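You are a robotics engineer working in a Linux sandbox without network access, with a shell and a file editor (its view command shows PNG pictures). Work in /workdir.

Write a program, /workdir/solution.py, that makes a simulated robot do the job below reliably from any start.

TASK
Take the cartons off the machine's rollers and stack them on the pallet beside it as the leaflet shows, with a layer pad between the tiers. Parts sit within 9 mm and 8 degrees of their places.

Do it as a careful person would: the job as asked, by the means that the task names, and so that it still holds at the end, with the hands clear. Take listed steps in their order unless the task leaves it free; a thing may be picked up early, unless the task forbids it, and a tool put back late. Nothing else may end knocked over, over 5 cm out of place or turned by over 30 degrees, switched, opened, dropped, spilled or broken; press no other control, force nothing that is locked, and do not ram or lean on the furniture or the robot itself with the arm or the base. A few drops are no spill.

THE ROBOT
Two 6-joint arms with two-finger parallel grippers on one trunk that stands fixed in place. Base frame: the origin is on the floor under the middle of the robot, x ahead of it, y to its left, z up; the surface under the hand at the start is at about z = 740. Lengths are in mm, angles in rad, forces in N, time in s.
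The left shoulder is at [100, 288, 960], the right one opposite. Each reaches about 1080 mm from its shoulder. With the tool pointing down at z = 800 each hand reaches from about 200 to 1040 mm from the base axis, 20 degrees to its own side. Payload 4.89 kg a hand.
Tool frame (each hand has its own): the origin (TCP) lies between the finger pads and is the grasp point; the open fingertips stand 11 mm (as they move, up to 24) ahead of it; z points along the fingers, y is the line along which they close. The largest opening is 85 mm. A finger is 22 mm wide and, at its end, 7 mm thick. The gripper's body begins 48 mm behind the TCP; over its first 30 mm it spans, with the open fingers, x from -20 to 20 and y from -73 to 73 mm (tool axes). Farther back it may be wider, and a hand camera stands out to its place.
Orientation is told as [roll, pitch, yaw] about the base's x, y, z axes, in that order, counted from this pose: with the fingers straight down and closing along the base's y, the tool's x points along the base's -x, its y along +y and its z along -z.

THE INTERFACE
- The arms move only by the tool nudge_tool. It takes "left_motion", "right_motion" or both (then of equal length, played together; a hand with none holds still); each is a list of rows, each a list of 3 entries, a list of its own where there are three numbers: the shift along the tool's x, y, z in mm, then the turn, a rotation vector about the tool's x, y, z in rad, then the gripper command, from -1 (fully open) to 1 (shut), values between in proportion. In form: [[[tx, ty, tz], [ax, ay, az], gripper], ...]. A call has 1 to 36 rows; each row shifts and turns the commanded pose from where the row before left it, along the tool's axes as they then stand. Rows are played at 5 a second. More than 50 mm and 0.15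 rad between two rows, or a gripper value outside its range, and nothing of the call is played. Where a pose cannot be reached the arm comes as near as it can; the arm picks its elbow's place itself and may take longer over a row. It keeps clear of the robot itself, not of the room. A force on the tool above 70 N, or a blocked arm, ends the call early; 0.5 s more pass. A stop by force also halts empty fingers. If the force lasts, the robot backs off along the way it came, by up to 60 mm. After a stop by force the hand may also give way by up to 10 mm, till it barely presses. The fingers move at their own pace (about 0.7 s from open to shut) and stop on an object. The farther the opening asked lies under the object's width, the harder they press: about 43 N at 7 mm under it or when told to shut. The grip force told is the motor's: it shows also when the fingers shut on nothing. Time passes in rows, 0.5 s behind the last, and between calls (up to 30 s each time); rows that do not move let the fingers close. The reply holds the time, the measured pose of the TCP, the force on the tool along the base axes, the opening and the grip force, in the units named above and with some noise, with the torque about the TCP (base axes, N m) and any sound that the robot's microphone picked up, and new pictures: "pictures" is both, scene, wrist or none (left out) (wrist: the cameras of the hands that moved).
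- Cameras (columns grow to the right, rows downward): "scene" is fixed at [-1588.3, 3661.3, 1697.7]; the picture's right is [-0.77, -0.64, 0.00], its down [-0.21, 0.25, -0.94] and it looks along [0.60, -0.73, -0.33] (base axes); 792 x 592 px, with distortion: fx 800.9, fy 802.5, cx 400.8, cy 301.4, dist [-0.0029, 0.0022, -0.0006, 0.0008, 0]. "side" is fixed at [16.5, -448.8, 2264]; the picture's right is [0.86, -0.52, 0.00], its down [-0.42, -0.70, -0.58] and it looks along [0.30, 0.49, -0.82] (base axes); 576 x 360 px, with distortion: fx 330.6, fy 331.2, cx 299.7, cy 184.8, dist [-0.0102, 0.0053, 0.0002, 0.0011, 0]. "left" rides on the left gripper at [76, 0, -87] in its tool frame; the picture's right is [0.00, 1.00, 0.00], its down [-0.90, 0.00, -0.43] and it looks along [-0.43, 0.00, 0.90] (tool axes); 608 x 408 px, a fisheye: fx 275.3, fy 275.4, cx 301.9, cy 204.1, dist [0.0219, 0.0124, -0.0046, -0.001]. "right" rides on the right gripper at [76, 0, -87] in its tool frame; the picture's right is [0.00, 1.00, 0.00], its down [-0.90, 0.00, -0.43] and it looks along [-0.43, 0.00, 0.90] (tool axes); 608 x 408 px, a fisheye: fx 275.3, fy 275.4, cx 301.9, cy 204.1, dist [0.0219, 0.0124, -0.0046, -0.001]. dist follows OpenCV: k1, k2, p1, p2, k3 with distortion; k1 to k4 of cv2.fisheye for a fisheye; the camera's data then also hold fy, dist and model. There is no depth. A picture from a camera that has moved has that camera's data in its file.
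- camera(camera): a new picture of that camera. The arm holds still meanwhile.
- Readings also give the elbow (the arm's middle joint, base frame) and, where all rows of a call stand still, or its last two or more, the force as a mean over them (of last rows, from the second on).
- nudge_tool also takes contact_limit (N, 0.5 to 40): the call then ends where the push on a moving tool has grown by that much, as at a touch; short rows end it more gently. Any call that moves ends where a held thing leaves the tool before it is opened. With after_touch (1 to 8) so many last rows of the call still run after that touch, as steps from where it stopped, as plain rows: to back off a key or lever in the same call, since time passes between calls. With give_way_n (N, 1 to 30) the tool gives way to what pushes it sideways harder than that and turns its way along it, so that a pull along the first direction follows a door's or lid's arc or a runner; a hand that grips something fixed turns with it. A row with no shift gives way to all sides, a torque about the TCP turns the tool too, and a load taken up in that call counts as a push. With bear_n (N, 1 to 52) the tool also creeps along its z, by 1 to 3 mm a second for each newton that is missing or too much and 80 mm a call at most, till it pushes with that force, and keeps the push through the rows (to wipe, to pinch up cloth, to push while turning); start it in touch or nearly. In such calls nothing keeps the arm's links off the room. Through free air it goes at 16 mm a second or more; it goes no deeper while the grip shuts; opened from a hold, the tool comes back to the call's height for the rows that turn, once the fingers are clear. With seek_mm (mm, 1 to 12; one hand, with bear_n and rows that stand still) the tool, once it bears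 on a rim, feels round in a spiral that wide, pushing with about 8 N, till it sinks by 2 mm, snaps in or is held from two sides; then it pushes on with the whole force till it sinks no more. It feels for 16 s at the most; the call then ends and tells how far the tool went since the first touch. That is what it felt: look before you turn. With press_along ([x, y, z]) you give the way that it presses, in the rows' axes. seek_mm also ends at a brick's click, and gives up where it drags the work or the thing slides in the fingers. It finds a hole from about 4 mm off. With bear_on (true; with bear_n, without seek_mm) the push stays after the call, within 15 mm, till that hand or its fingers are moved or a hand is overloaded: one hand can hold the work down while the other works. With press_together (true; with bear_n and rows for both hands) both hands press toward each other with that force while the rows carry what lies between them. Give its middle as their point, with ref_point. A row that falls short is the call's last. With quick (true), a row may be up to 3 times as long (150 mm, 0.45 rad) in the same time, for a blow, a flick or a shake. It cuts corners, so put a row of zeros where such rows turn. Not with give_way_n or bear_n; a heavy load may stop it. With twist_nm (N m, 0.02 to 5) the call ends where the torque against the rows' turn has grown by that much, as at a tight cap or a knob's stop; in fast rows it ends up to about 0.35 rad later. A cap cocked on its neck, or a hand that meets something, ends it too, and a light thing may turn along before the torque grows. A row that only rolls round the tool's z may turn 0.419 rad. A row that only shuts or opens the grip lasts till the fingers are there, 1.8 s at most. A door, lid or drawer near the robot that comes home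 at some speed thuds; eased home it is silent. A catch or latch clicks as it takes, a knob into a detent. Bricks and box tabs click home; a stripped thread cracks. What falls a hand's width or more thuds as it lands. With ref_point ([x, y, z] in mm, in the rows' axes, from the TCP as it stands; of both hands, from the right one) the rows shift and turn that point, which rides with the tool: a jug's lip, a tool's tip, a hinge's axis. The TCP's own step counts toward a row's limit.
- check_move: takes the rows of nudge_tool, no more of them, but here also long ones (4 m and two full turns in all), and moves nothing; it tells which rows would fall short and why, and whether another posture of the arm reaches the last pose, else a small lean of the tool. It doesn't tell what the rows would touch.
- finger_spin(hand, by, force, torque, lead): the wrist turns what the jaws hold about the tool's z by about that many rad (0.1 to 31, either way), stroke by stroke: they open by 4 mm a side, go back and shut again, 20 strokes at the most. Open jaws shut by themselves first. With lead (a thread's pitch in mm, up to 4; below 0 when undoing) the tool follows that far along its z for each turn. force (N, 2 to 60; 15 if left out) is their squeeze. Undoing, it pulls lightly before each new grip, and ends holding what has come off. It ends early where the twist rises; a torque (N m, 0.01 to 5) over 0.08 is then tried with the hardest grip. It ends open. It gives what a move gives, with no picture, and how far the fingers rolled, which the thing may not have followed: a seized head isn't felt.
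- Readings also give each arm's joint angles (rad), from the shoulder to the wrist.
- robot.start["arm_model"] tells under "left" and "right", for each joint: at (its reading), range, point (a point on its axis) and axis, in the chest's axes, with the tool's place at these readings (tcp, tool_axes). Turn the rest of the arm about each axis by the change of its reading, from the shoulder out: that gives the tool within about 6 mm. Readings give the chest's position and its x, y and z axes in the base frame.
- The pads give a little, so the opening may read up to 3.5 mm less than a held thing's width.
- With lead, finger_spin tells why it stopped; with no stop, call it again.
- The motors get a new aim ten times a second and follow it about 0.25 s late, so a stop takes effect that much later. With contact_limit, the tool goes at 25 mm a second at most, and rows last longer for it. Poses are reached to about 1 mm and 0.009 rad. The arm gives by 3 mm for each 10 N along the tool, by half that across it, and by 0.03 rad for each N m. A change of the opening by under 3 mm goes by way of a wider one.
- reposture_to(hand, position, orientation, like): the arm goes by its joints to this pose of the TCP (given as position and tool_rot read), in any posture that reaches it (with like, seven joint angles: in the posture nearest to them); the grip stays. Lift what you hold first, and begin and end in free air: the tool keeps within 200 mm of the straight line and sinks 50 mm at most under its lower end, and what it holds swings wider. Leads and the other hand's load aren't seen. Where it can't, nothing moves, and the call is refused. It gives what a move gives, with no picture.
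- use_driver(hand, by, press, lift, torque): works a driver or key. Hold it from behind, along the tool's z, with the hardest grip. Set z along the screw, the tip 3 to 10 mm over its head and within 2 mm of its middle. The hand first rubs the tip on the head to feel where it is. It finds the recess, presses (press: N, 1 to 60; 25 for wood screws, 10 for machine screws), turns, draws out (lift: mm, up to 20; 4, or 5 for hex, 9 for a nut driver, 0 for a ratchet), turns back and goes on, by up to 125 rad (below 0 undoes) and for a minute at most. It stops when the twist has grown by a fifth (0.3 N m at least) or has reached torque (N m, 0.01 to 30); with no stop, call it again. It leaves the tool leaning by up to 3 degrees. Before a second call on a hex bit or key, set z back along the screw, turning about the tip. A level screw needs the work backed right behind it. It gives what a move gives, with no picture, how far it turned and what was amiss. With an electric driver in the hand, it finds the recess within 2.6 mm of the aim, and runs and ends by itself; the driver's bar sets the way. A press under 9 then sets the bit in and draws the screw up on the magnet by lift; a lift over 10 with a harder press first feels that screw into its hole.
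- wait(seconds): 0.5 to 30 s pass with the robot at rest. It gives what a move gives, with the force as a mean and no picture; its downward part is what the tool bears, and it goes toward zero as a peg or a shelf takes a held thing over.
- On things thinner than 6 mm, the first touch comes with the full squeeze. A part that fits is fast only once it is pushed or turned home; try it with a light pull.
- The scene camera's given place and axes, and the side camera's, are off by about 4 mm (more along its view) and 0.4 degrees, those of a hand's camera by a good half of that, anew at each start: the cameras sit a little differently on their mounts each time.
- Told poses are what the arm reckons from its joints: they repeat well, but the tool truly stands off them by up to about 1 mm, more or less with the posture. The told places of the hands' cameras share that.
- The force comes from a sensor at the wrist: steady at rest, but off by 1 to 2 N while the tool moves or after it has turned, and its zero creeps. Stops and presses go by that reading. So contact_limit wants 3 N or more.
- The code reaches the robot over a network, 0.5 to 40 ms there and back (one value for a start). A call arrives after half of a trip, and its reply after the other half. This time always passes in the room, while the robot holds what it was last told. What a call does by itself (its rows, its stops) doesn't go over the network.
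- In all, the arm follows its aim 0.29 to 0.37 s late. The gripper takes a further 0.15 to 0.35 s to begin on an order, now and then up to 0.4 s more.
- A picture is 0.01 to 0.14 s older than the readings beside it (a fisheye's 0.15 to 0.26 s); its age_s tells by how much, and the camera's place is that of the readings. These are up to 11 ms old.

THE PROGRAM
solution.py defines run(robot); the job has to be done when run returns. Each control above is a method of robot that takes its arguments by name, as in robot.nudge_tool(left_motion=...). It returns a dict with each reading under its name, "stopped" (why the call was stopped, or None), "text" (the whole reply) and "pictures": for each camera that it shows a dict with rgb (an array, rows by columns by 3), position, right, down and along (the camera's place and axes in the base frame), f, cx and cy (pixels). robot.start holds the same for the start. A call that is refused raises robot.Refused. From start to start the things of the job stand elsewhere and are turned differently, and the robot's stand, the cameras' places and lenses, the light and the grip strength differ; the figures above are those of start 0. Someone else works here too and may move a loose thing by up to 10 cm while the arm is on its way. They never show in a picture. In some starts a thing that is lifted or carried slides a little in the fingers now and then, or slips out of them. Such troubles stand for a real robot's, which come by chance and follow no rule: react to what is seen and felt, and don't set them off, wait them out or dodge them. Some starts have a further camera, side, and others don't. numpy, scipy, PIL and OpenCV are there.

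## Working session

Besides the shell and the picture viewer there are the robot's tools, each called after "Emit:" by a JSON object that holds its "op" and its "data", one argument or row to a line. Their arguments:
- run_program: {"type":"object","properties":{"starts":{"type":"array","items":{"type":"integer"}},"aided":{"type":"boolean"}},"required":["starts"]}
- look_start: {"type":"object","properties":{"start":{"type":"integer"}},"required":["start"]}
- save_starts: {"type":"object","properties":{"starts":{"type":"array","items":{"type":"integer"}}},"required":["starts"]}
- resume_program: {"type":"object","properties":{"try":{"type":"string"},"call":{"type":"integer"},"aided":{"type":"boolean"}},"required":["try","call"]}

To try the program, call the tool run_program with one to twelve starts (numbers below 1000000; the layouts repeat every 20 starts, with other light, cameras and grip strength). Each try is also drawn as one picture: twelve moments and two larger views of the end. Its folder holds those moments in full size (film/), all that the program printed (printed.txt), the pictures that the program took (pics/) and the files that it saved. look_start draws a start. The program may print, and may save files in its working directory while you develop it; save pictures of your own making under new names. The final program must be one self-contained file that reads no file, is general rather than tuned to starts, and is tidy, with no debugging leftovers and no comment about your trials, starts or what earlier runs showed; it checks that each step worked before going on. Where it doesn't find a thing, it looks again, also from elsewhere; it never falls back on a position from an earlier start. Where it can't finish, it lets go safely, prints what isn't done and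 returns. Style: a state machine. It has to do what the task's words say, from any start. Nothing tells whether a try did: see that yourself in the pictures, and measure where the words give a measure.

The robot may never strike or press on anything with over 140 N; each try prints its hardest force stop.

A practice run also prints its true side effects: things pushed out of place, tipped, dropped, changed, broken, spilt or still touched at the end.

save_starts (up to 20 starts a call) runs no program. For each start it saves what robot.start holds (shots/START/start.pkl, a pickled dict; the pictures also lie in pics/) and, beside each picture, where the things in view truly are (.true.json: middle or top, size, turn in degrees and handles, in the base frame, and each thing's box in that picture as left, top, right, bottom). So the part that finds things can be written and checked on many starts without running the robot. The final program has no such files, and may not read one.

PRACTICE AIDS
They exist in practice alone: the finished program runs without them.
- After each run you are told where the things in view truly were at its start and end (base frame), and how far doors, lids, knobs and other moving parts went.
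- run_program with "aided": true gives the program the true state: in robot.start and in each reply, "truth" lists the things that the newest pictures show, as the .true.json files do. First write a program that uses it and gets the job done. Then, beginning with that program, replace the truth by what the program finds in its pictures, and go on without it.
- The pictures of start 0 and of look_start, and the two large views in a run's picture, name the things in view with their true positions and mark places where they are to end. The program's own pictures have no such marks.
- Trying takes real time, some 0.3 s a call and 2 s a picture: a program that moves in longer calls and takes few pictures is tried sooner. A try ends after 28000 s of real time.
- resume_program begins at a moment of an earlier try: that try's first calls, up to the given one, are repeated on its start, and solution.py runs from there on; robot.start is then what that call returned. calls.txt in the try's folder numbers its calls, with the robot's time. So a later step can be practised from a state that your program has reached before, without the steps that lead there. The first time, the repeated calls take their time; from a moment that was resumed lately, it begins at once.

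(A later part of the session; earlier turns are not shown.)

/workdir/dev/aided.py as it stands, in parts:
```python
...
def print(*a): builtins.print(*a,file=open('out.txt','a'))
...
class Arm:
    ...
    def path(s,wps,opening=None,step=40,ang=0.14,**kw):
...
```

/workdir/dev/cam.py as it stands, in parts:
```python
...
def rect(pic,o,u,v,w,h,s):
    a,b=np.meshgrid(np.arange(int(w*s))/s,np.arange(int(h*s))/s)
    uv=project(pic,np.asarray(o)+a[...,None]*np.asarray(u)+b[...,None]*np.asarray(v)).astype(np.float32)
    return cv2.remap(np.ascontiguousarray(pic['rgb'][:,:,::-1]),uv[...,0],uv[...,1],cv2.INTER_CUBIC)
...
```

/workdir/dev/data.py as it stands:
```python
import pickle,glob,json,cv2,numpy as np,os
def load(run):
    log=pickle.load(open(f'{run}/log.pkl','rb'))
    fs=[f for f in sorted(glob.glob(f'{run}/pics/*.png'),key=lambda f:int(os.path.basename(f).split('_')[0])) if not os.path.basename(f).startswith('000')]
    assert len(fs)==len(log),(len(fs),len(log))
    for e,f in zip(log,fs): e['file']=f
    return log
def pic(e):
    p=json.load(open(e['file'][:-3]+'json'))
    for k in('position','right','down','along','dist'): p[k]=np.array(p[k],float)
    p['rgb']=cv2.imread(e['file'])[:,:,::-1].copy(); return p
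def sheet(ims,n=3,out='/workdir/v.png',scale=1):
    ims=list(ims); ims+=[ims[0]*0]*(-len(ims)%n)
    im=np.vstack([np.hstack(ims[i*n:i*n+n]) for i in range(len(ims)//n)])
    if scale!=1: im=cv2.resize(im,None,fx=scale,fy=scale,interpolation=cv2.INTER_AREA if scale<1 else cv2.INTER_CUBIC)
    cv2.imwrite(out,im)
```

View /workdir/v.png

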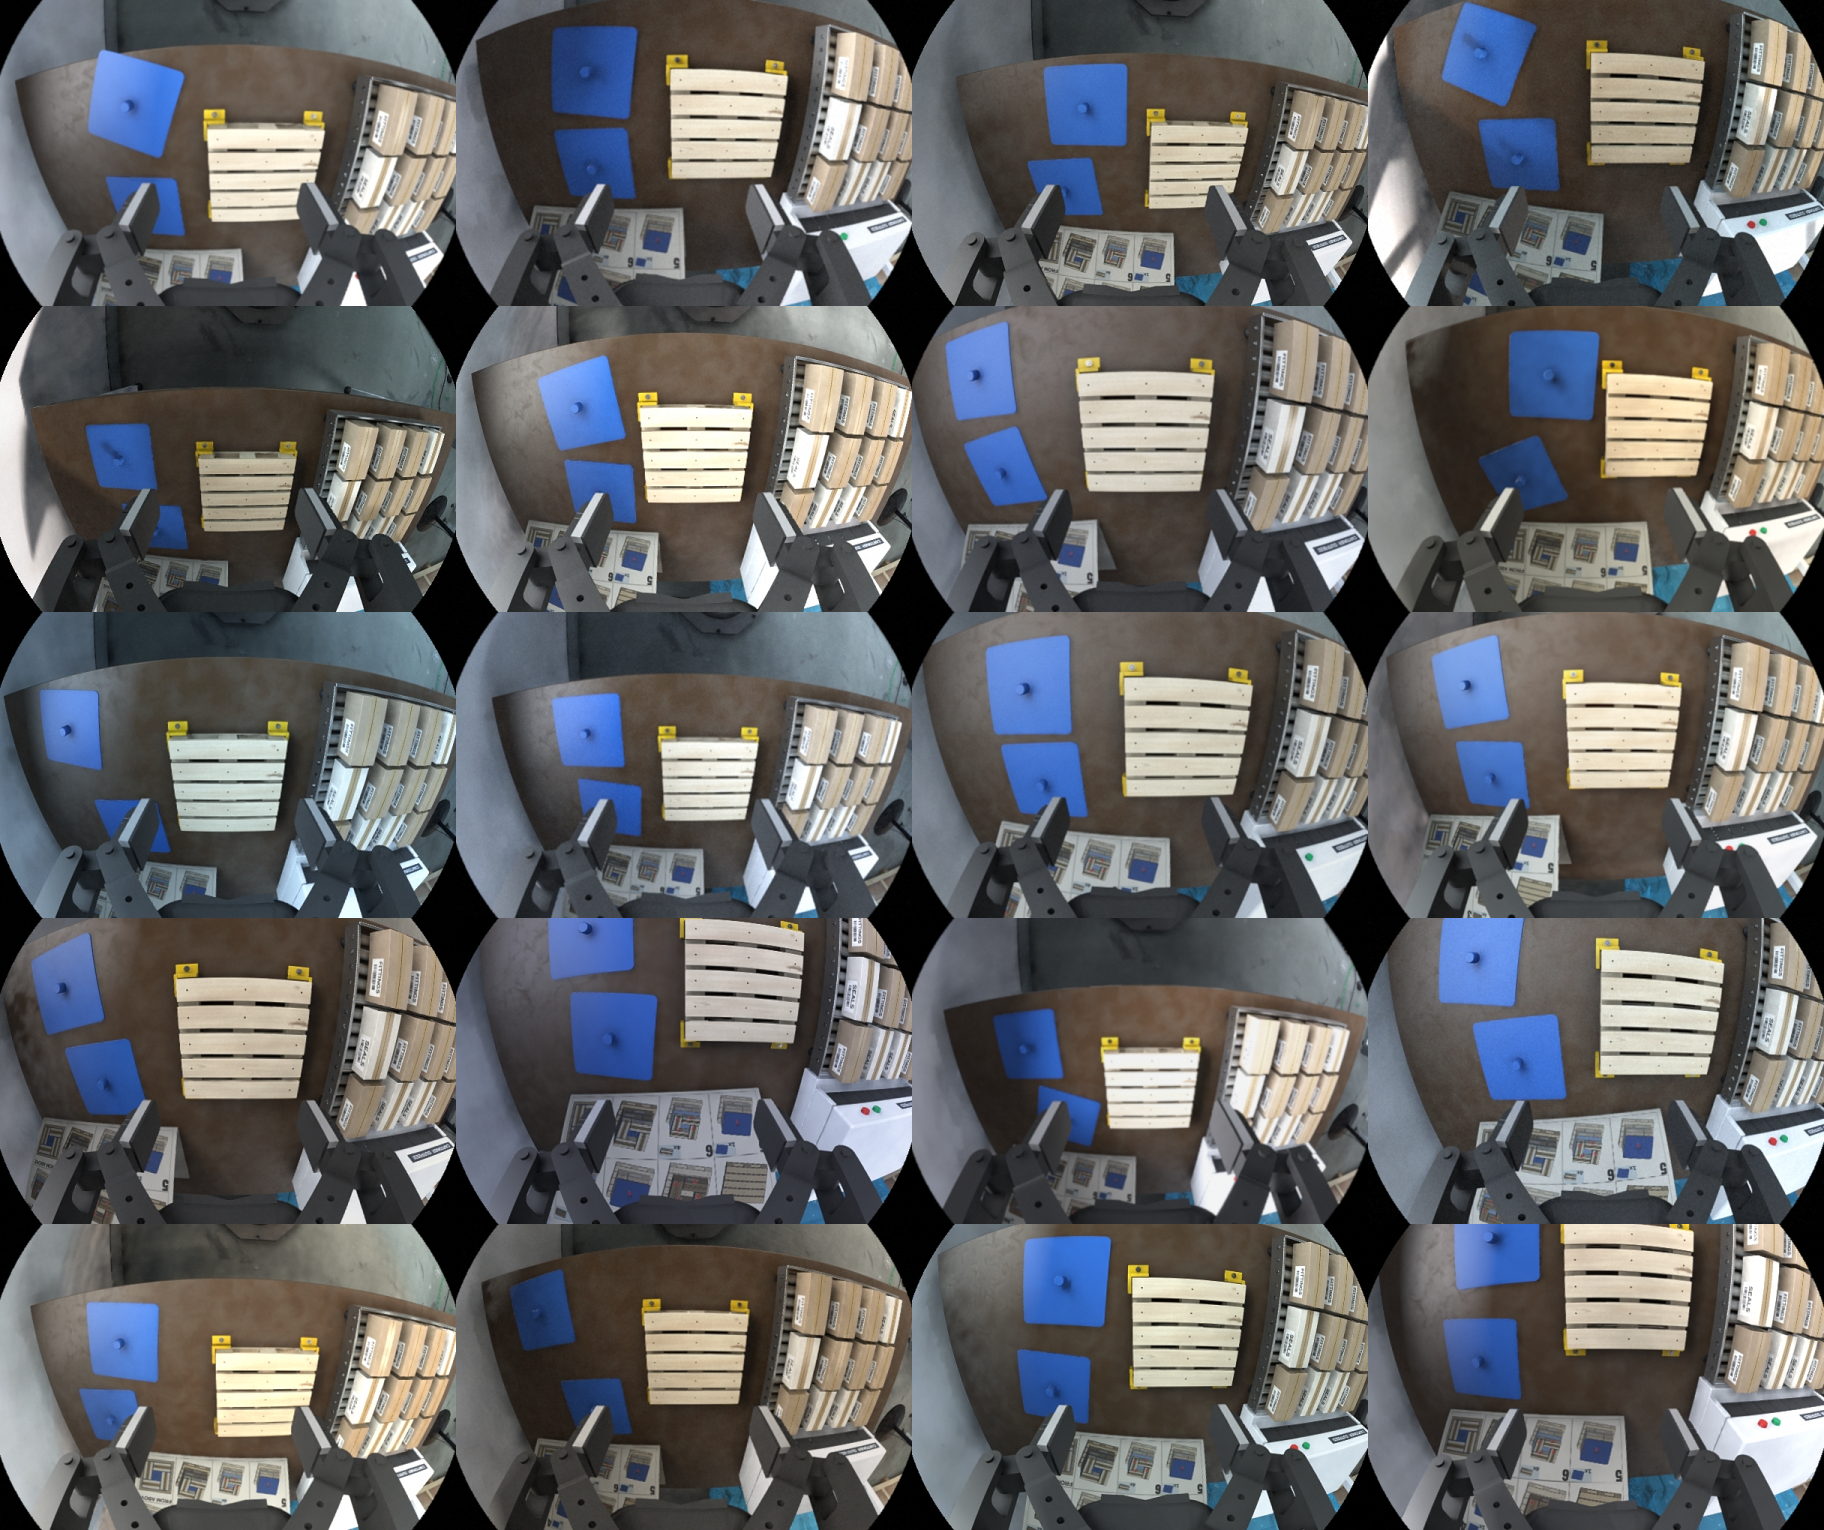

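View /workdir/v2.png

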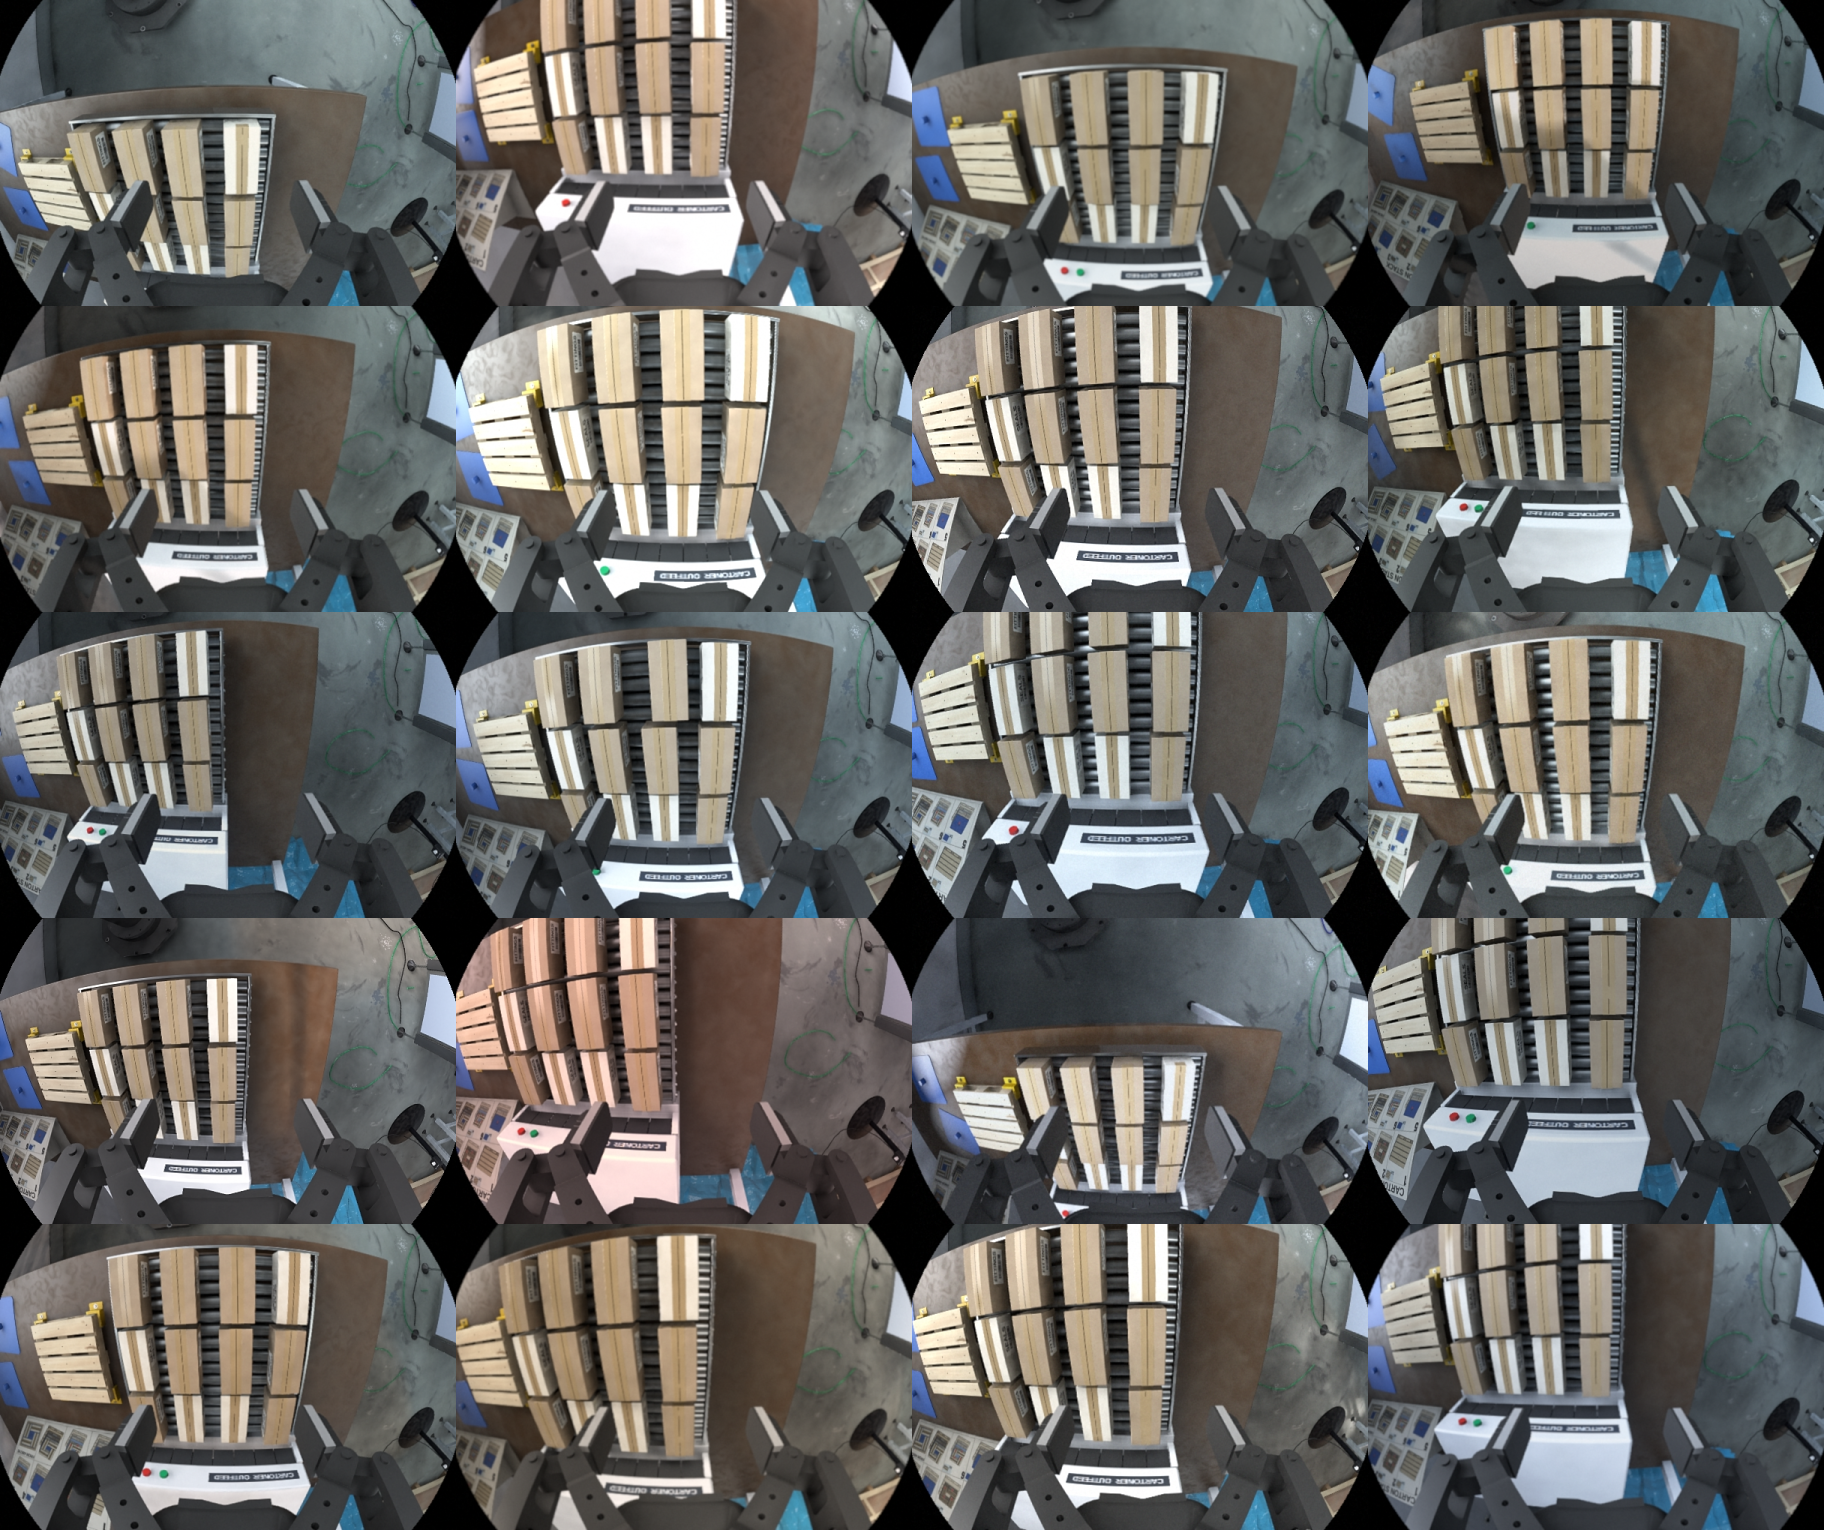

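```bash
cd /workdir && cat > /tmp/m.py <<'E'
import sys; sys.path.insert(0,'dev')
from data import *; from cam import *
import pickle
for s in (0,3,9,13,14,19):
    L=load(f'runs/008_start{s}')
    for i in (1,4):
        e=L[i]; p=pic(e); c=[t for t in e['truth'] if 'pallet' in t['name']][0]['centre']
        im=rect(p,[c[0]-110,c[1]-110,778],[1,0,0],[0,1,0],220,220,8).astype(float)[:,:,0]
        pr=np.r_[im[8*55:8*80],im[8*140:8*165]].mean(0); g=np.abs(np.gradient(cv2.GaussianBlur(pr[None],(0,0),3)[0]))
        pk=[k for k in range(12,len(g)-12) if g[k]==g[k-12:k+13].max() and g[k]>0.3*g.max()]
        x=np.array(pk)/8-110
        if len(x)==10: print(s,i,np.round((x-x.mean())*200/(x[-1]-x[0]),1),round(x[-1]-x[0],1))
st=pickle.load(open('shots/0/start.pkl','rb'))
for h in('left','right'):
    for j in st['arm_model'][h]['joints'] if 'joints' in st['arm_model'][h] else st['arm_model'][h].items(): print(j)
print(st.keys())
E
python3 /tmp/m.py
```

```text
0 1 [-99.7 -65.5 -58.4 -23.9 -17.2  17.7  23.9  59.   63.8 100.3] 201.4
0 4 [-99.7 -66.  -58.5 -24.1 -16.9  17.4  24.1  58.8  64.5 100.3] 200.4
3 4 [-99.5 -65.5 -58.4 -23.9 -17.2  17.5  23.5  59.   64.  100.5] 200.1
9 1 [-99.6 -65.5 -58.4 -24.  -16.9  17.6  23.5  58.9  64.1 100.4] 201.0
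9 4 [-99.7 -66.1 -58.5 -24.4 -17.1  17.1  23.8  58.6  66.  100.3] 199.9
13 1 [-99.4 -65.6 -58.2 -24.  -18.   17.5  23.8  58.7  64.4 100.6] 201.5
13 4 [-99.7 -65.8 -58.5 -24.2 -17.   17.4  24.   58.9  64.6 100.3] 201.0
14 1 [-99.8 -65.4 -58.5 -23.8 -17.   17.7  23.6  58.9  64.1 100.2] 202.6
14 4 [-99.9 -66.  -58.7 -24.2 -17.2  17.3  23.9  58.7  65.9 100.1] 202.2
19 4 [-99.8 -65.6 -58.6 -23.9 -17.4  17.6  23.7  58.8  64.9 100.2] 198.8
('at', [-0.29653, -0.17226, 0.0, 2.08148, 1.90869, 1.5701, -0.29688])
('range', [[-2.96706, 2.96706], [-1.65806, 1.95477], [0.0, 0.0], [0.03491, 2.86234], [-1.15192, 4.76475], [-2.96706, 2.96706], [-3.05433, 3.05433]])
('point', [[60.0, 420.0, 0.0], [100.3, 288.0, 0.0], [100.3, 288.0, 0.0], [-7.6, 392.0, 418.7], [346.0, 500.1, 288.6], [383.1, 378.6, 288.6], [478.7, 407.7, 188.5]])
('axis', [[0.0, 0.0, -1.0], [-0.2922, 0.9564, 0.0], [0.0, 0.0, 0.0], [-0.2922, 0.9564, 0.0], [0.2922, -0.9564, 0.0], [0.9564, 0.2922, -0.0006], [0.0004, 0.0008, 1.0]])
('slides', [False, False, False, False, False, False, False])
('tcp', [478.6, 407.6, 46.5])
('tool_axes', [[-1.0, 0.0004, 0.0004], [0.0004, 1.0, -0.0008], [-0.0004, -0.0008, -1.0]])
('at', [0.34575, 0.23614, 0.0, 1.66173, 1.89839, 1.57045, 0.34627])
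('range', [[-2.96706, 2.96706], [-1.65806, 1.95477], [0.0, 0.0], [0.03491, 2.86234], [-1.15192, 4.76475], [-2.96706, 2.96706], [-3.05433, 3.05433]])
('point', [[60.0, -420.0, 0.0], [13.2, -290.2, 0.0], [13.2, -290.2, 0.0], [151.2, -379.7, 413.2], [500.5, -253.9, 287.3], [457.4, -134.4, 287.3], [551.6, -100.5, 187.3]])
('axis', [[0.0, 0.0, 1.0], [-0.3388, 0.9408, 0.0], [0.0, 0.0, 0.0], [-0.3388, 0.9408, 0.0], [0.3388, -0.9408, 0.0], [-0.9408, -0.3388, -0.0006], [0.0005, 0.0005, -1.0]])
('slides', [False, False, False, False, False, False, False])
('tcp', [551.6, -100.4, 45.3])
('tool_axes', [[-1.0, 0.0005, -0.0005], [0.0005, 1.0, 0.0005], [0.0005, 0.0005, -1.0]])
dict_keys(['stopped', 'text', 't', 'left_position', 'left_tool_rot', 'left_force', 'left_moment', 'left_opening', 'left_grip_force', 'left_joint angles', 'left_elbow', 'right_position', 'right_tool_rot', 'right_force', 'right_moment', 'right_opening', 'right_grip_force', 'right_joint angles', 'right_elbow', 'chest position', 'chest axes', 'pictures', 'arm_model'])
```

```bash
cd /workdir
mkdir -p src && cat > src/a_model.py <<'E'
"""Stack the cartons from the rollers on the pallet: three pinwheel tiers with a layer pad between.

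Lengths are in mm, angles in rad. A pose is a 4 x 4 matrix; most helpers also take stacks of them.
The hand cameras find and follow every part by fitting a model of its edges to the pictures.
"""
import itertools

import cv2
import numpy as np
from scipy.spatial.transform import Rotation

RNG = np.random.default_rng(0)

# ---------------------------------------------------------------- geometry


def pose(position=(0, 0, 0), turn=(0, 0, 0)):
    """Pose from a position and a rotation vector."""
    position, turn = np.broadcast_arrays(np.asarray(position, float), np.asarray(turn, float))
    result = np.zeros(position.shape[:-1] + (4, 4))
    rotation = Rotation.from_rotvec(turn.reshape(-1, 3).copy()).as_matrix()
    result[..., :3, :3] = rotation.reshape(turn.shape + (3,))
    result[..., :3, 3] = position
    result[..., 3, 3] = 1
    return result


def level(x, y, z, yaw=0.0):
    """Pose that is turned about the vertical only."""
    x, y, z, yaw = np.broadcast_arrays(x, y, z, yaw)
    return pose(np.stack([x, y, z], -1), np.stack([0 * yaw, 0 * yaw, yaw], -1))


def shifted(frame, shift):
    return pose(shift) @ frame


def turned(frame, turn):
    """The frame turned about its own origin by a rotation vector in base axes."""
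    result = pose(turn=turn) @ frame
    result[..., :3, 3] = frame[..., :3, 3]
    return result


def inverse(frame):
    return np.linalg.inv(frame)


def apply(frame, points):
    return points @ np.swapaxes(frame[..., :3, :3], -1, -2) + frame[..., None, :3, 3]


def place(frame):
    return frame[..., :3, 3]


def distance(a, b):
    return np.linalg.norm(place(a) - place(b), axis=-1)


def turn_between(a, b):
    """Rotation vector, in a's axes, that leads from a to b."""
    return Rotation.from_matrix(a[:3, :3].T @ b[:3, :3]).as_rotvec()


def yaw_of(frame):
    return np.arctan2(-frame[..., 0, 1], frame[..., 1, 1])


def tilt_of(frame):
    return np.arccos(np.clip(frame[..., 2, 2], -1, 1))


def wrap(angle, period=2 * np.pi):
    return (angle + period / 2) % period - period / 2


def between(a, b, step, angle):
    """Evenly spaced poses that lead from a to b; b is the last of them."""
    turn = turn_between(a, b)
    count = max(1, int(np.ceil(max(distance(a, b) / step, np.linalg.norm(turn) / angle))))
    share = np.arange(1, count + 1)[:, None] / count
    result = a @ pose(turn=share * turn)
    result[:, :3, 3] = place(a) + share * (place(b) - place(a))
    return result


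def grid(*axes):
    return np.stack(np.meshgrid(*axes, indexing='ij'), -1).reshape(-1, len(axes)).astype(float)


class Box:
    """A solid block, given by two opposite corners in a frame."""

    def __init__(self, low, high, frame=np.eye(4)):
        low, high = np.asarray(low, float), np.asarray(high, float)
        self.half = np.abs(high - low) / 2
        self.frame = frame @ pose((low + high) / 2)
        self.key = self.frame.tobytes() + self.half.tobytes()

    def moved(self, frame):
        return Box(-self.half, self.half, frame @ self.frame)

    def gap(self, points):
        """Distance of each point from the block, below zero inside it."""
        excess = np.abs((points - place(self.frame)) @ self.frame[:3, :3]) - self.half
        return np.linalg.norm(np.maximum(excess, 0), axis=-1) + np.minimum(excess.max(-1), 0)

    def hit(self, origins, directions):
        """Length of each ray up to the block, infinite where it misses."""
        origins = ((origins - place(self.frame)) @ self.frame[:3, :3]).astype(np.float32)
        directions = directions @ self.frame[:3, :3].astype(np.float32) + np.float32(1e-9)
        enter, leave = -np.inf, np.inf
        for k, half in enumerate(self.half.tolist()):
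            a = (-half - origins[..., k]) / directions[..., k]
            b = (half - origins[..., k]) / directions[..., k]
            enter, leave = np.maximum(enter, np.minimum(a, b)), np.minimum(leave, np.maximum(a, b))
        return np.where((enter <= leave) & (enter > 0), enter, np.inf)

    def skin(self, spacing):
        """Points all over the block's surface."""
        points = grid(*(np.linspace(-1, 1, 1 + int(np.ceil(2 * h / spacing))) for h in self.half))
        return apply(self.frame, points[np.abs(points).max(1) == 1] * self.half)


# ---------------------------------------------------------------- the parts and the station


class Shape:
    """A kind of part: its solid blocks, and the lines and plain spots that a camera sees on it.

    The origin is the middle of the main block, x runs along it and z is up.
    """

    def __init__(self, name, size, symmetry):
        self.name, self.half, self.symmetry = name, np.array(size) / 2, symmetry
        self.blocks = [Box(-self.half, self.half)]
        self.lines, self.spots = [], []

    def add_line(self, start, end, normals, weight=1.0, dark=False, piece=28):
        """An edge between two colours or a thin dark line, on the faces with these normals."""
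        start, end = np.array(start, float), np.array(end, float)
        count = int(np.ceil(np.linalg.norm(end - start) / piece))
        for k in range(count):
            share = (k + np.linspace(0.14, 0.86, 4))[:, None] / count
            self.lines.append((start + share * (end - start), (normals * 2)[:2], weight, dark))

    def add_spots(self, points, normal, printed=False):
        self.spots += [(point, normal, printed) for point in points]

    def finish(self):
        self.line_points, self.line_normals, self.weight, self.dark = map(np.array, zip(*self.lines))
        self.spot_points, self.spot_normals, self.printed = map(np.array, zip(*self.spots))
        self.hull = np.concatenate([block.skin(19) for block in self.blocks])
        return self


UP = np.array([0.0, 0.0, 1.0])
TAPE, KNOB_RADIUS, KNOB_HEIGHT = 8.5, 10.0, 19.0


def carton_shape(name, height, tape_weight):
    shape = Shape(name, (110, 50, height), np.pi)
    half, unit = shape.half, np.eye(3)
    for i, j, k in ((0, 1, 2), (1, 2, 0), (2, 0, 1)):
        for a, b in grid((-1, 1), (-1, 1)):
            middle = half * (a * unit[j] + b * unit[k])
            shape.add_line(middle - half * unit[i], middle + half * unit[i], [a * unit[j], b * unit[k]])
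    x, y, z = half
    shape.add_line((-x, 0, z), (x, 0, z), [UP], 2.0, dark=True)
    shape.add_spots(grid((-44, -15, 15, 44), (-17, 17), (z,)), UP)
    shape.add_spots(grid((-44, -15, 15, 44), (-17, 17), (-z,)), -UP)
    for side in (-1, 1):
        shape.add_line((-x, side * TAPE, z), (x, side * TAPE, z), [UP], tape_weight)
        shape.add_spots(grid((side * x,), (-14, 14), (-11, 4)), side * unit[0])
        shape.add_spots(grid(side * np.array((24, 44)), (side * y,), (-10, 10)), side * unit[1])
        shape.add_spots(grid(side * np.array((-8, -30)), (side * y,), (-6, 6)), side * unit[1], True)
    return shape.finish()


def pad_shape():
    shape = Shape('pad', (170, 170, 3), np.pi / 2)
    z = shape.half[2]
    shape.blocks.append(Box((-KNOB_RADIUS, -KNOB_RADIUS, z), (KNOB_RADIUS, KNOB_RADIUS, z + KNOB_HEIGHT)))
    for k in range(4):
        start, end = apply(level(0, 0, z, k * np.pi / 2), np.array([(85, -75, 0), (85, 75, 0)]))
        shape.add_line(start, end, [UP], piece=30)
    shape.add_spots([p for p in grid((-70, 0, 70), (-70, 0, 70), (z,)) if p[:2].any()], UP)
    shape.add_spots(grid((-35, 35), (-35, 35), (z,)), UP)
    return shape.finish()


def pallet_shape():
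    shape = Shape('pallet', (200, 200, 38), np.pi)
    z, boards = shape.half[2], 41.25 * np.arange(-2, 3)
    for x in boards:
        for side in (-1, 1):
            shape.add_line((x + side * 17.5, -100, z), (x + side * 17.5, 100, z), [UP], piece=40)
            shape.add_line((x - 17.5, side * 100, z), (x + 17.5, side * 100, z), [UP], 2.0, piece=40)
    shape.add_spots(grid(boards, (-92, -40, 40, 92), (z,)), UP)
    return shape.finish()


BROWN, WHITE = carton_shape('brown carton', 48, 0.4), carton_shape('white carton', 40, 0.8)
PAD, PALLET = pad_shape(), pallet_shape()
TABLE_Z, PALLET_Z, ROLLERS_Z = 740.0, 778.0, 792.0

E
cat > src/b_hand.py <<'E'
# ---------------------------------------------------------------- the robot's build

FINGERS_DOWN = pose(turn=(0, np.pi, 0))
OPEN = 85.0


def tip_length(opening):
    """How far the fingertips stand ahead of the TCP."""
    return np.sqrt(57.5 ** 2 - (37 - (OPEN - opening) / 2) ** 2) - 33


def gripper_blocks(opening):
    """The fingers, their linkage and the gripper's body, in the tool frame."""
    y, tip = opening / 2, tip_length(opening)
    blocks = [Box((-20, -40, -95), (20, 40, -48))]
    for s in (-1, 1):
        blocks += [Box((-11, s * y, tip - 6), (11, s * (y + 7), tip)),
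                   Box((-11, s * y, tip - 38), (11, s * (y + 12), tip - 6)),
                   Box((-15, s * (y - 2), tip - 46), (15, s * (y + 20), tip - 36)),
                   Box((-19, s * (y / 2 + 2), tip - 62), (19, s * (y + 32), tip - 42)),
                   Box((-20, s * 10, -95), (20, s * (y / 2 + 54), tip - 58))]
    return blocks


E
cat > src/c_vision.py <<'E'
# ---------------------------------------------------------------- seeing


class View:
    """One picture of a hand camera, with the place that it was taken from."""

    def __init__(self, picture, tool, opening, mount):
        self.told = pose(picture['position'])
        self.told[:3, :3] = np.transpose([picture['right'], picture['down'], picture['along']])
        self.frame, self.tool = self.told @ mount, tool
        self.focal = np.array([picture['f'], picture['fy']], np.float32)
        self.centre = np.array([picture['cx'], picture['cy']], np.float32)
        self.lens = [float(k) for k in picture['dist'][:4]]
        self.rgb = np.asarray(picture['rgb'], np.float32)
        self.cache = {}

        # The way that every second pixel looks, and which of them see past the gripper.
        rows, columns = self.rgb.shape[:2]
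        flat = (np.stack(np.meshgrid(np.arange(0, columns, 2), np.arange(0, rows, 2)), -1) + 0.5
                - self.centre) / self.focal
        radius = np.maximum(np.linalg.norm(flat, axis=-1), 1e-6)
        angle = radius / self.stretch(radius / self.stretch(radius))
        rays = np.dstack([flat * (np.sin(angle) / radius)[..., None], np.cos(angle)])
        self.rays = (rays @ self.frame[:3, :3].T).astype(np.float32)
        gripper = self.depth([block.moved(tool) for block in gripper_blocks(opening)])
        clear = (np.isinf(gripper) & (radius < 1.08)).astype(np.uint8)
        self.clear = cv2.erode(clear, np.ones((5, 5)), borderValue=0) > 0
        self.cache.clear()

    def stretch(self, angle):
        square, k = angle * angle, self.lens
        return 1 + square * (k[0] + square * (k[1] + square * (k[2] + square * k[3])))

    def pixels(self, points):
        """Pixels of points that are given in the camera's frame."""
        radius = np.maximum(np.hypot(points[..., 0], points[..., 1]), 1e-6)
        angle = np.minimum(np.arctan2(radius, points[..., 2]), 1.4)
        return points[..., :2] * (angle * self.stretch(angle) / radius)[..., None] * self.focal + self.centre

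    def cached(self, key, make):
        if key not in self.cache:
            self.cache[key] = make()
        return self.cache[key]

    def depth(self, blocks):
        """Distance to the nearest of these blocks for every second pixel."""
        result = np.full(self.rays.shape[:2], np.inf, np.float32)
        for block in blocks:
            np.minimum(result, self.cached(block.key, lambda: block.hit(place(self.frame), self.rays)), result)
        return result

    def blurred(self, sigma):
        """The logarithm of the colours, so that contrasts don't depend on the exposure."""
        return self.cached(sigma, lambda: cv2.GaussianBlur(np.log(self.rgb + 30), (0, 0), sigma))

    def texture(self):
        """Near 0 on plain surfaces, near 1 on print, rollers and edges."""
        def make():
            detail = np.abs(self.blurred(0.8) - self.blurred(2.2)).max(-1)
            return np.clip((cv2.GaussianBlur(detail, (0, 0), 1.5) - 0.008) / 0.03, 0, 1)
        return self.cached('texture', make)

    def likeness(self, shape):
        """From -1 to 1: how well each pixel's colour suits this kind of part."""
        def blue():
            red, green, blue = np.moveaxis(self.blurred(2.2), -1, 0)
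            return np.clip((blue - (red + green) / 2 - 0.2) / 0.12, -1, 1)

        def bright():
            grey = self.blurred(0.8).mean(-1)
            grey = cv2.morphologyEx(grey, cv2.MORPH_CLOSE, np.ones((3, 3)))
            grey = cv2.morphologyEx(grey, cv2.MORPH_OPEN, np.ones((7, 7)))
            light = np.percentile(grey[::2, ::2][self.clear], 96)
            return np.clip((cv2.GaussianBlur(grey, (0, 0), 2) - light + 0.5) / 0.25, -1, 1)
        return self.cached('blue', blue) if shape is PAD else self.cached('bright', bright)


def sample(image, pixels, method=cv2.INTER_LINEAR):
    """The image's values at any array of pixels."""
    flat = np.asarray(pixels, np.float32).reshape(-1, 2)
    padded = np.zeros((len(flat) // 1024 + 1, 1024, 2), np.float32)
    padded.reshape(-1, 2)[:len(flat)] = flat
    values = cv2.remap(image, padded, None, method)
    return values.reshape((-1,) + image.shape[2:])[:len(flat)].reshape(pixels.shape[:-1] + image.shape[2:])


class Evidence:
    """What one view says about poses of a shape, where the given blocks are known to stand."""

    def __init__(self, view, shape, blocks=(), bright_blocks=()):
        self.view, self.shape = view, shape
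        depth = np.where(view.clear, view.depth(blocks), 0).astype(np.float32)
        self.sight = cv2.erode(np.minimum(depth, 5000), np.ones((3, 3))) + 8
        self.explained = view.depth(bright_blocks) <= np.minimum(depth, 5000)

    def project(self, local, points, normals):
        """Pixels of points of the shape, and whether they face the camera with nothing before them."""
        seen = apply(local, points).astype(np.float32)
        length = np.sqrt(np.einsum('...k,...k', seen, seen))
        pixels = self.view.pixels(seen)
        eye = -np.einsum('nij,ni->nj', local[:, :3, :3], place(local))
        facing = np.max([eye @ n.T - (points * n).sum(-1) for n in normals], 0) / length
        return pixels, (facing > 0.12) & (length < sample(self.sight, pixels / 2, cv2.INTER_NEAREST)), length

    def lines(self, local, blur):
        """How clearly each line shows (0 to 1), and its weight (0 where it is hidden)."""
        shape = self.shape
        normals = np.repeat(shape.line_normals, 4, 0).swapaxes(0, 1)
        pixels, seen, length = self.project(local, shape.line_points.reshape(-1, 3), normals)
        seen = seen.reshape(len(local), -1, 4).all(-1)
        pixels = pixels.reshape(seen.shape + (4, 2))[seen]
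        along = pixels[:, -1] - pixels[:, 0]
        span = np.hypot(along[:, 0], along[:, 1]) + 1e-6
        across = np.stack([-along[:, 1], along[:, 0]], -1) / span[:, None]
        wanted = blur * self.view.focal[0] / np.median(length[:, 0])
        step = min((1.1, 1.6, 2.4, 3.6, 5.4), key=lambda s: abs(np.log(s / wanted)))
        dark = np.broadcast_to(shape.dark, seen.shape)[seen]
        offsets = np.where(dark[:, None], (-2, 0, 2, 4), (-3, -1, 1, 3)).astype(np.float32) * step
        spots = pixels.swapaxes(0, 1)[:, None] + offsets.T[..., None] * across
        profile = sample(self.view.blurred(round(0.6 * step, 1)), spots).mean(0)
        rise = np.diff(profile, axis=0)
        size = np.sqrt(np.einsum('...k,...k', rise, rise))
        edge = size[1] / (size.sum(0) + 0.04)
        down, up = -rise[0].sum(-1), rise[1].sum(-1)
        ridge = np.maximum(np.minimum(down, up), 0) / (np.maximum(np.abs(down), np.abs(up)) + 0.12 / step)
        clarity, weight = np.zeros((2,) + seen.shape)
        clarity[seen] = np.where(dark, ridge, edge)
        weight[seen] = np.minimum(span / 12, 1)
        return clarity, weight * shape.weight

    def spots(self, local):
        """Sums over the visible spots: how well their colour suits, and how well their texture does."""
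        shape = self.shape
        pixels, seen, _ = self.project(local, shape.spot_points, [shape.spot_normals])
        likeness = self.view.likeness(shape)
        colour = sample(likeness, pixels)
        known = sample(self.explained.astype(np.uint8), pixels / 2, cv2.INTER_NEAREST) > 0
        colour = np.where(known, np.minimum(colour, 0), colour)
        lit = (self.view.frame[2, :3] @ local[:, :3, :3]) @ shape.spot_normals.T > 0.4
        colour = np.where(lit, colour, 0.3 * colour + 0.1)
        texture = sample(self.view.texture(), pixels)
        texture = np.where(shape.printed, texture - 0.6, 0.15 - texture)
        return (seen * colour).sum(1), (seen * texture).sum(1)

    def local(self, poses):
        return inverse(self.view.frame) @ poses

    def score(self, poses, blur):
        local = self.local(poses)
        clarity, weight = self.lines(local, blur)
        colour, texture = self.spots(local)
        return ((clarity - 0.25) * weight).sum(1) + 0.1 * colour + 0.25 * texture


def optimise(score, starts, spread, blurs, tries=80):
    """Climb from each row of parameters in starts to a peak of score(parameters, blur).

    It is the cross-entropy method: one round for each blur, each drawn round the best of the last.
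    """
    means = np.array(starts, float)
    count, size = means.shape
    covariance = np.tile(np.eye(size), (count, 1, 1))
    ranks = np.log(tries // 6 + 1) - np.log(np.arange(1, tries // 6 + 1))
    ranks /= ranks.sum()
    for blur in blurs:
        steps = RNG.standard_normal((count, tries, size)) @ np.linalg.cholesky(covariance).swapaxes(1, 2)
        steps[:, 0] = 0
        scores = score((means[:, None] + steps * spread).reshape(-1, size), blur).reshape(count, tries)
        best = np.take_along_axis(steps, np.argsort(-scores, 1)[:, :len(ranks), None], 1)
        means += ranks @ best * spread
        covariance = 0.25 * covariance + 0.6 * np.einsum('k,nki,nkj->nij', ranks, best, best)
    return means, score(means, blurs[-1])


E
cat > dev/lib.py <<'E'
import sys,glob,time; sys.path.insert(0,'/workdir/dev')
for f in sorted(glob.glob('/workdir/src/[a-z]_*.py')): exec(compile(open(f).read(),f,'exec'))
from data import load,pic,sheet
def toolof(e):
    T=pose(e['p']); T[:3,:3]=e['R']; return T
def viewof(e,mount=np.eye(4)): return View(pic(e),toolof(e),e['open'],mount)
def shapeof(t): return {'small brown carton':BROWN,'small white carton':WHITE,'layer pad':PAD,'small pallet':PALLET}[t['name']]
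def poseof(t):
    s=shapeof(t); c=list(t['centre'])
    if s is PAD: c[2]=t['foot_top_z'][0]+1.5
    return level(*c,np.radians(t['yaw']+(90 if s is PALLET else 0)))
def draw(v,items,k=2,mask=True):
    im=v.rgb[:,:,::-1].astype(np.uint8).copy()
    if mask: im[~cv2.resize(v.clear.astype(np.uint8),(608,408),interpolation=0).astype(bool),0]=140
    im=cv2.resize(im,None,fx=k,fy=k,interpolation=cv2.INTER_CUBIC)
    for it in items:
        s,T=it[:2]; ev=Evidence(v,s,*it[2:3]); loc=ev.local(T[None]); cl,w=ev.lines(loc,0.8)
        px=v.pixels(apply(loc[0],s.line_points.reshape(-1,3))).reshape(-1,4,2)
        for p,c,ww in zip(px,cl[0],w[0]):
            if ww>0: cv2.polylines(im,[((p+.5)*k*16-8).astype(np.int32)],False,(0,255,0) if c>.45 else (0,255,255) if c>.25 else (0,0,255),1,cv2.LINE_AA,4)
    return im
E
cat > /tmp/t.py <<'E'
exec(open('/workdir/dev/lib.py').read())
L=load('runs/008_start9'); ims=[]
for i in (5,6,7,27):
    t0=time.time(); v=viewof(L[i]); print(time.time()-t0)
    T=L[i]['truth']; B=[[b.moved(poseof(t)) for b in shapeof(t).blocks] for t in T]
    ims.append(draw(v,[(shapeof(t),poseof(t),sum(B[:k]+B[k+1:],[])) for k,t in enumerate(T)],1.5))
sheet(ims,2)
ev=Evidence(v,BROWN); P=level(RNG.normal(600,20,1000),RNG.normal(-300,20,1000),800,0); ev.score(P,1)
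t0=time.time(); ev.score(P,1); print(time.time()-t0)
E
python3 /tmp/t.py
```

```text
0.020811080932617188
0.019144773483276367
0.019630908966064453
0.021890878677368164
0.02105855941772461
```

View /workdir/v.png

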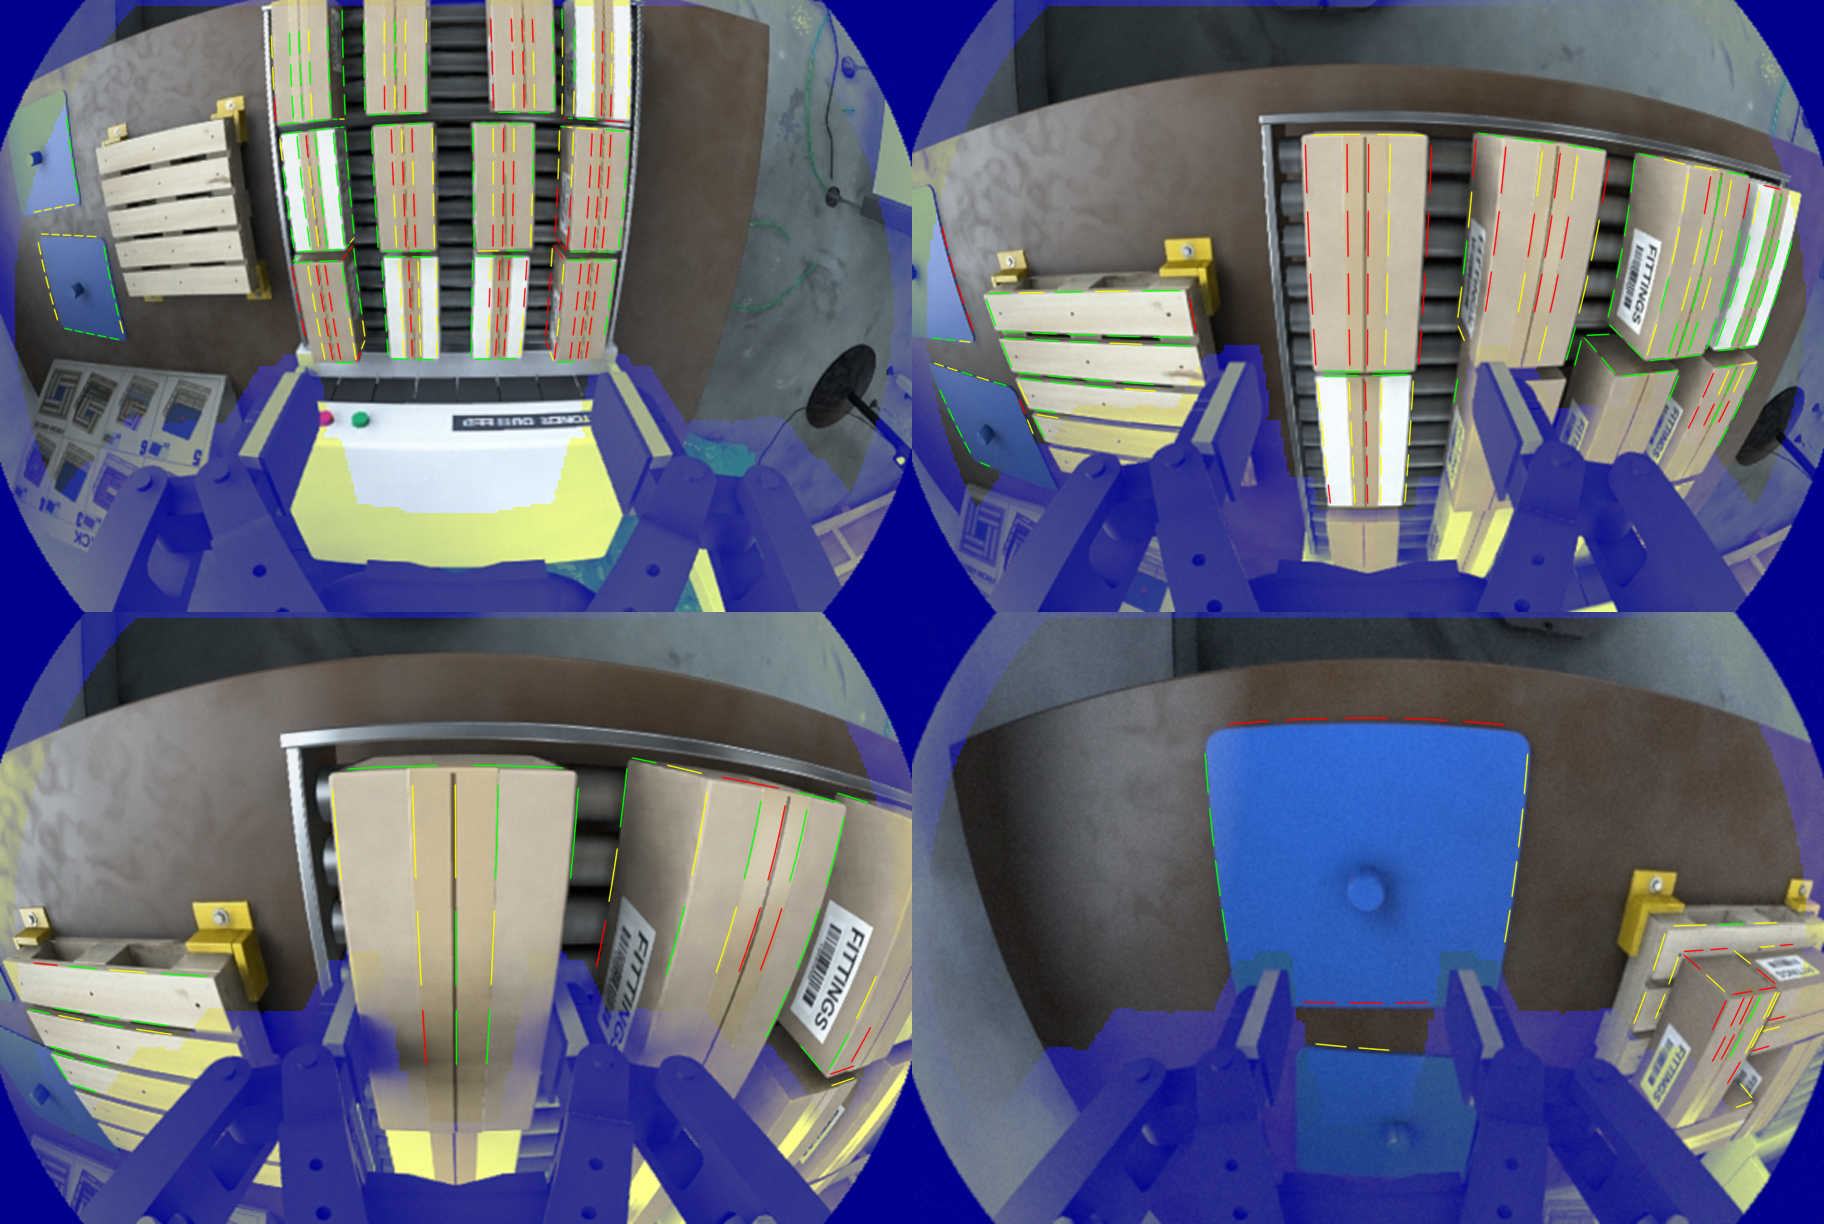

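```bash
cd /workdir && cat > src/b_hand.py <<'E'
# ---------------------------------------------------------------- the robot's build

FINGERS_DOWN = pose(turn=(0, np.pi, 0))
OPEN = 85.0


def tip_length(opening):
    """How far the fingertips stand ahead of the TCP."""
    return np.sqrt(57.5 ** 2 - (37 - (OPEN - opening) / 2) ** 2) - 33


def gripper_blocks(opening):
    """The fingers, their links and the palm, in the tool frame."""
    y, tip = opening / 2, tip_length(opening)
    blocks = [Box((-30, -40, -95), (30, 40, -63))]
    for s in (-1, 1):
        blocks += [Box((-11, s * y, tip - 6), (11, s * (y + 7), tip)),
                   Box((-11, s * y, tip - 38), (11, s * (y + 12), tip - 6)),
                   Box((-13, s * (y + 3), tip - 55), (13, s * (y + 30), tip - 42))]
        for width, (y0, z0), (y1, z1) in ((19, (13, -77), (y + 7, tip - 44)),
                                          (13, (63, -84), (y + 25, tip - 50))):
            frame = pose((0, s * y0, z0), (-s * np.arctan2(y1 - y0, z1 - z0), 0, 0))
            blocks.append(Box((-width, -7, -5), (width, 7, np.hypot(y1 - y0, z1 - z0) + 5), frame))
    return blocks


E
sed -i 's/radius < 1.08/radius < 1.12/' src/c_vision.py; sed -i 's/,1.5))/,1.2))/' /tmp/t.py; python3 /tmp/t.py
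```

```text
0.021439790725708008
0.020258665084838867
0.01856374740600586
0.020181894302368164
0.03136777877807617
```

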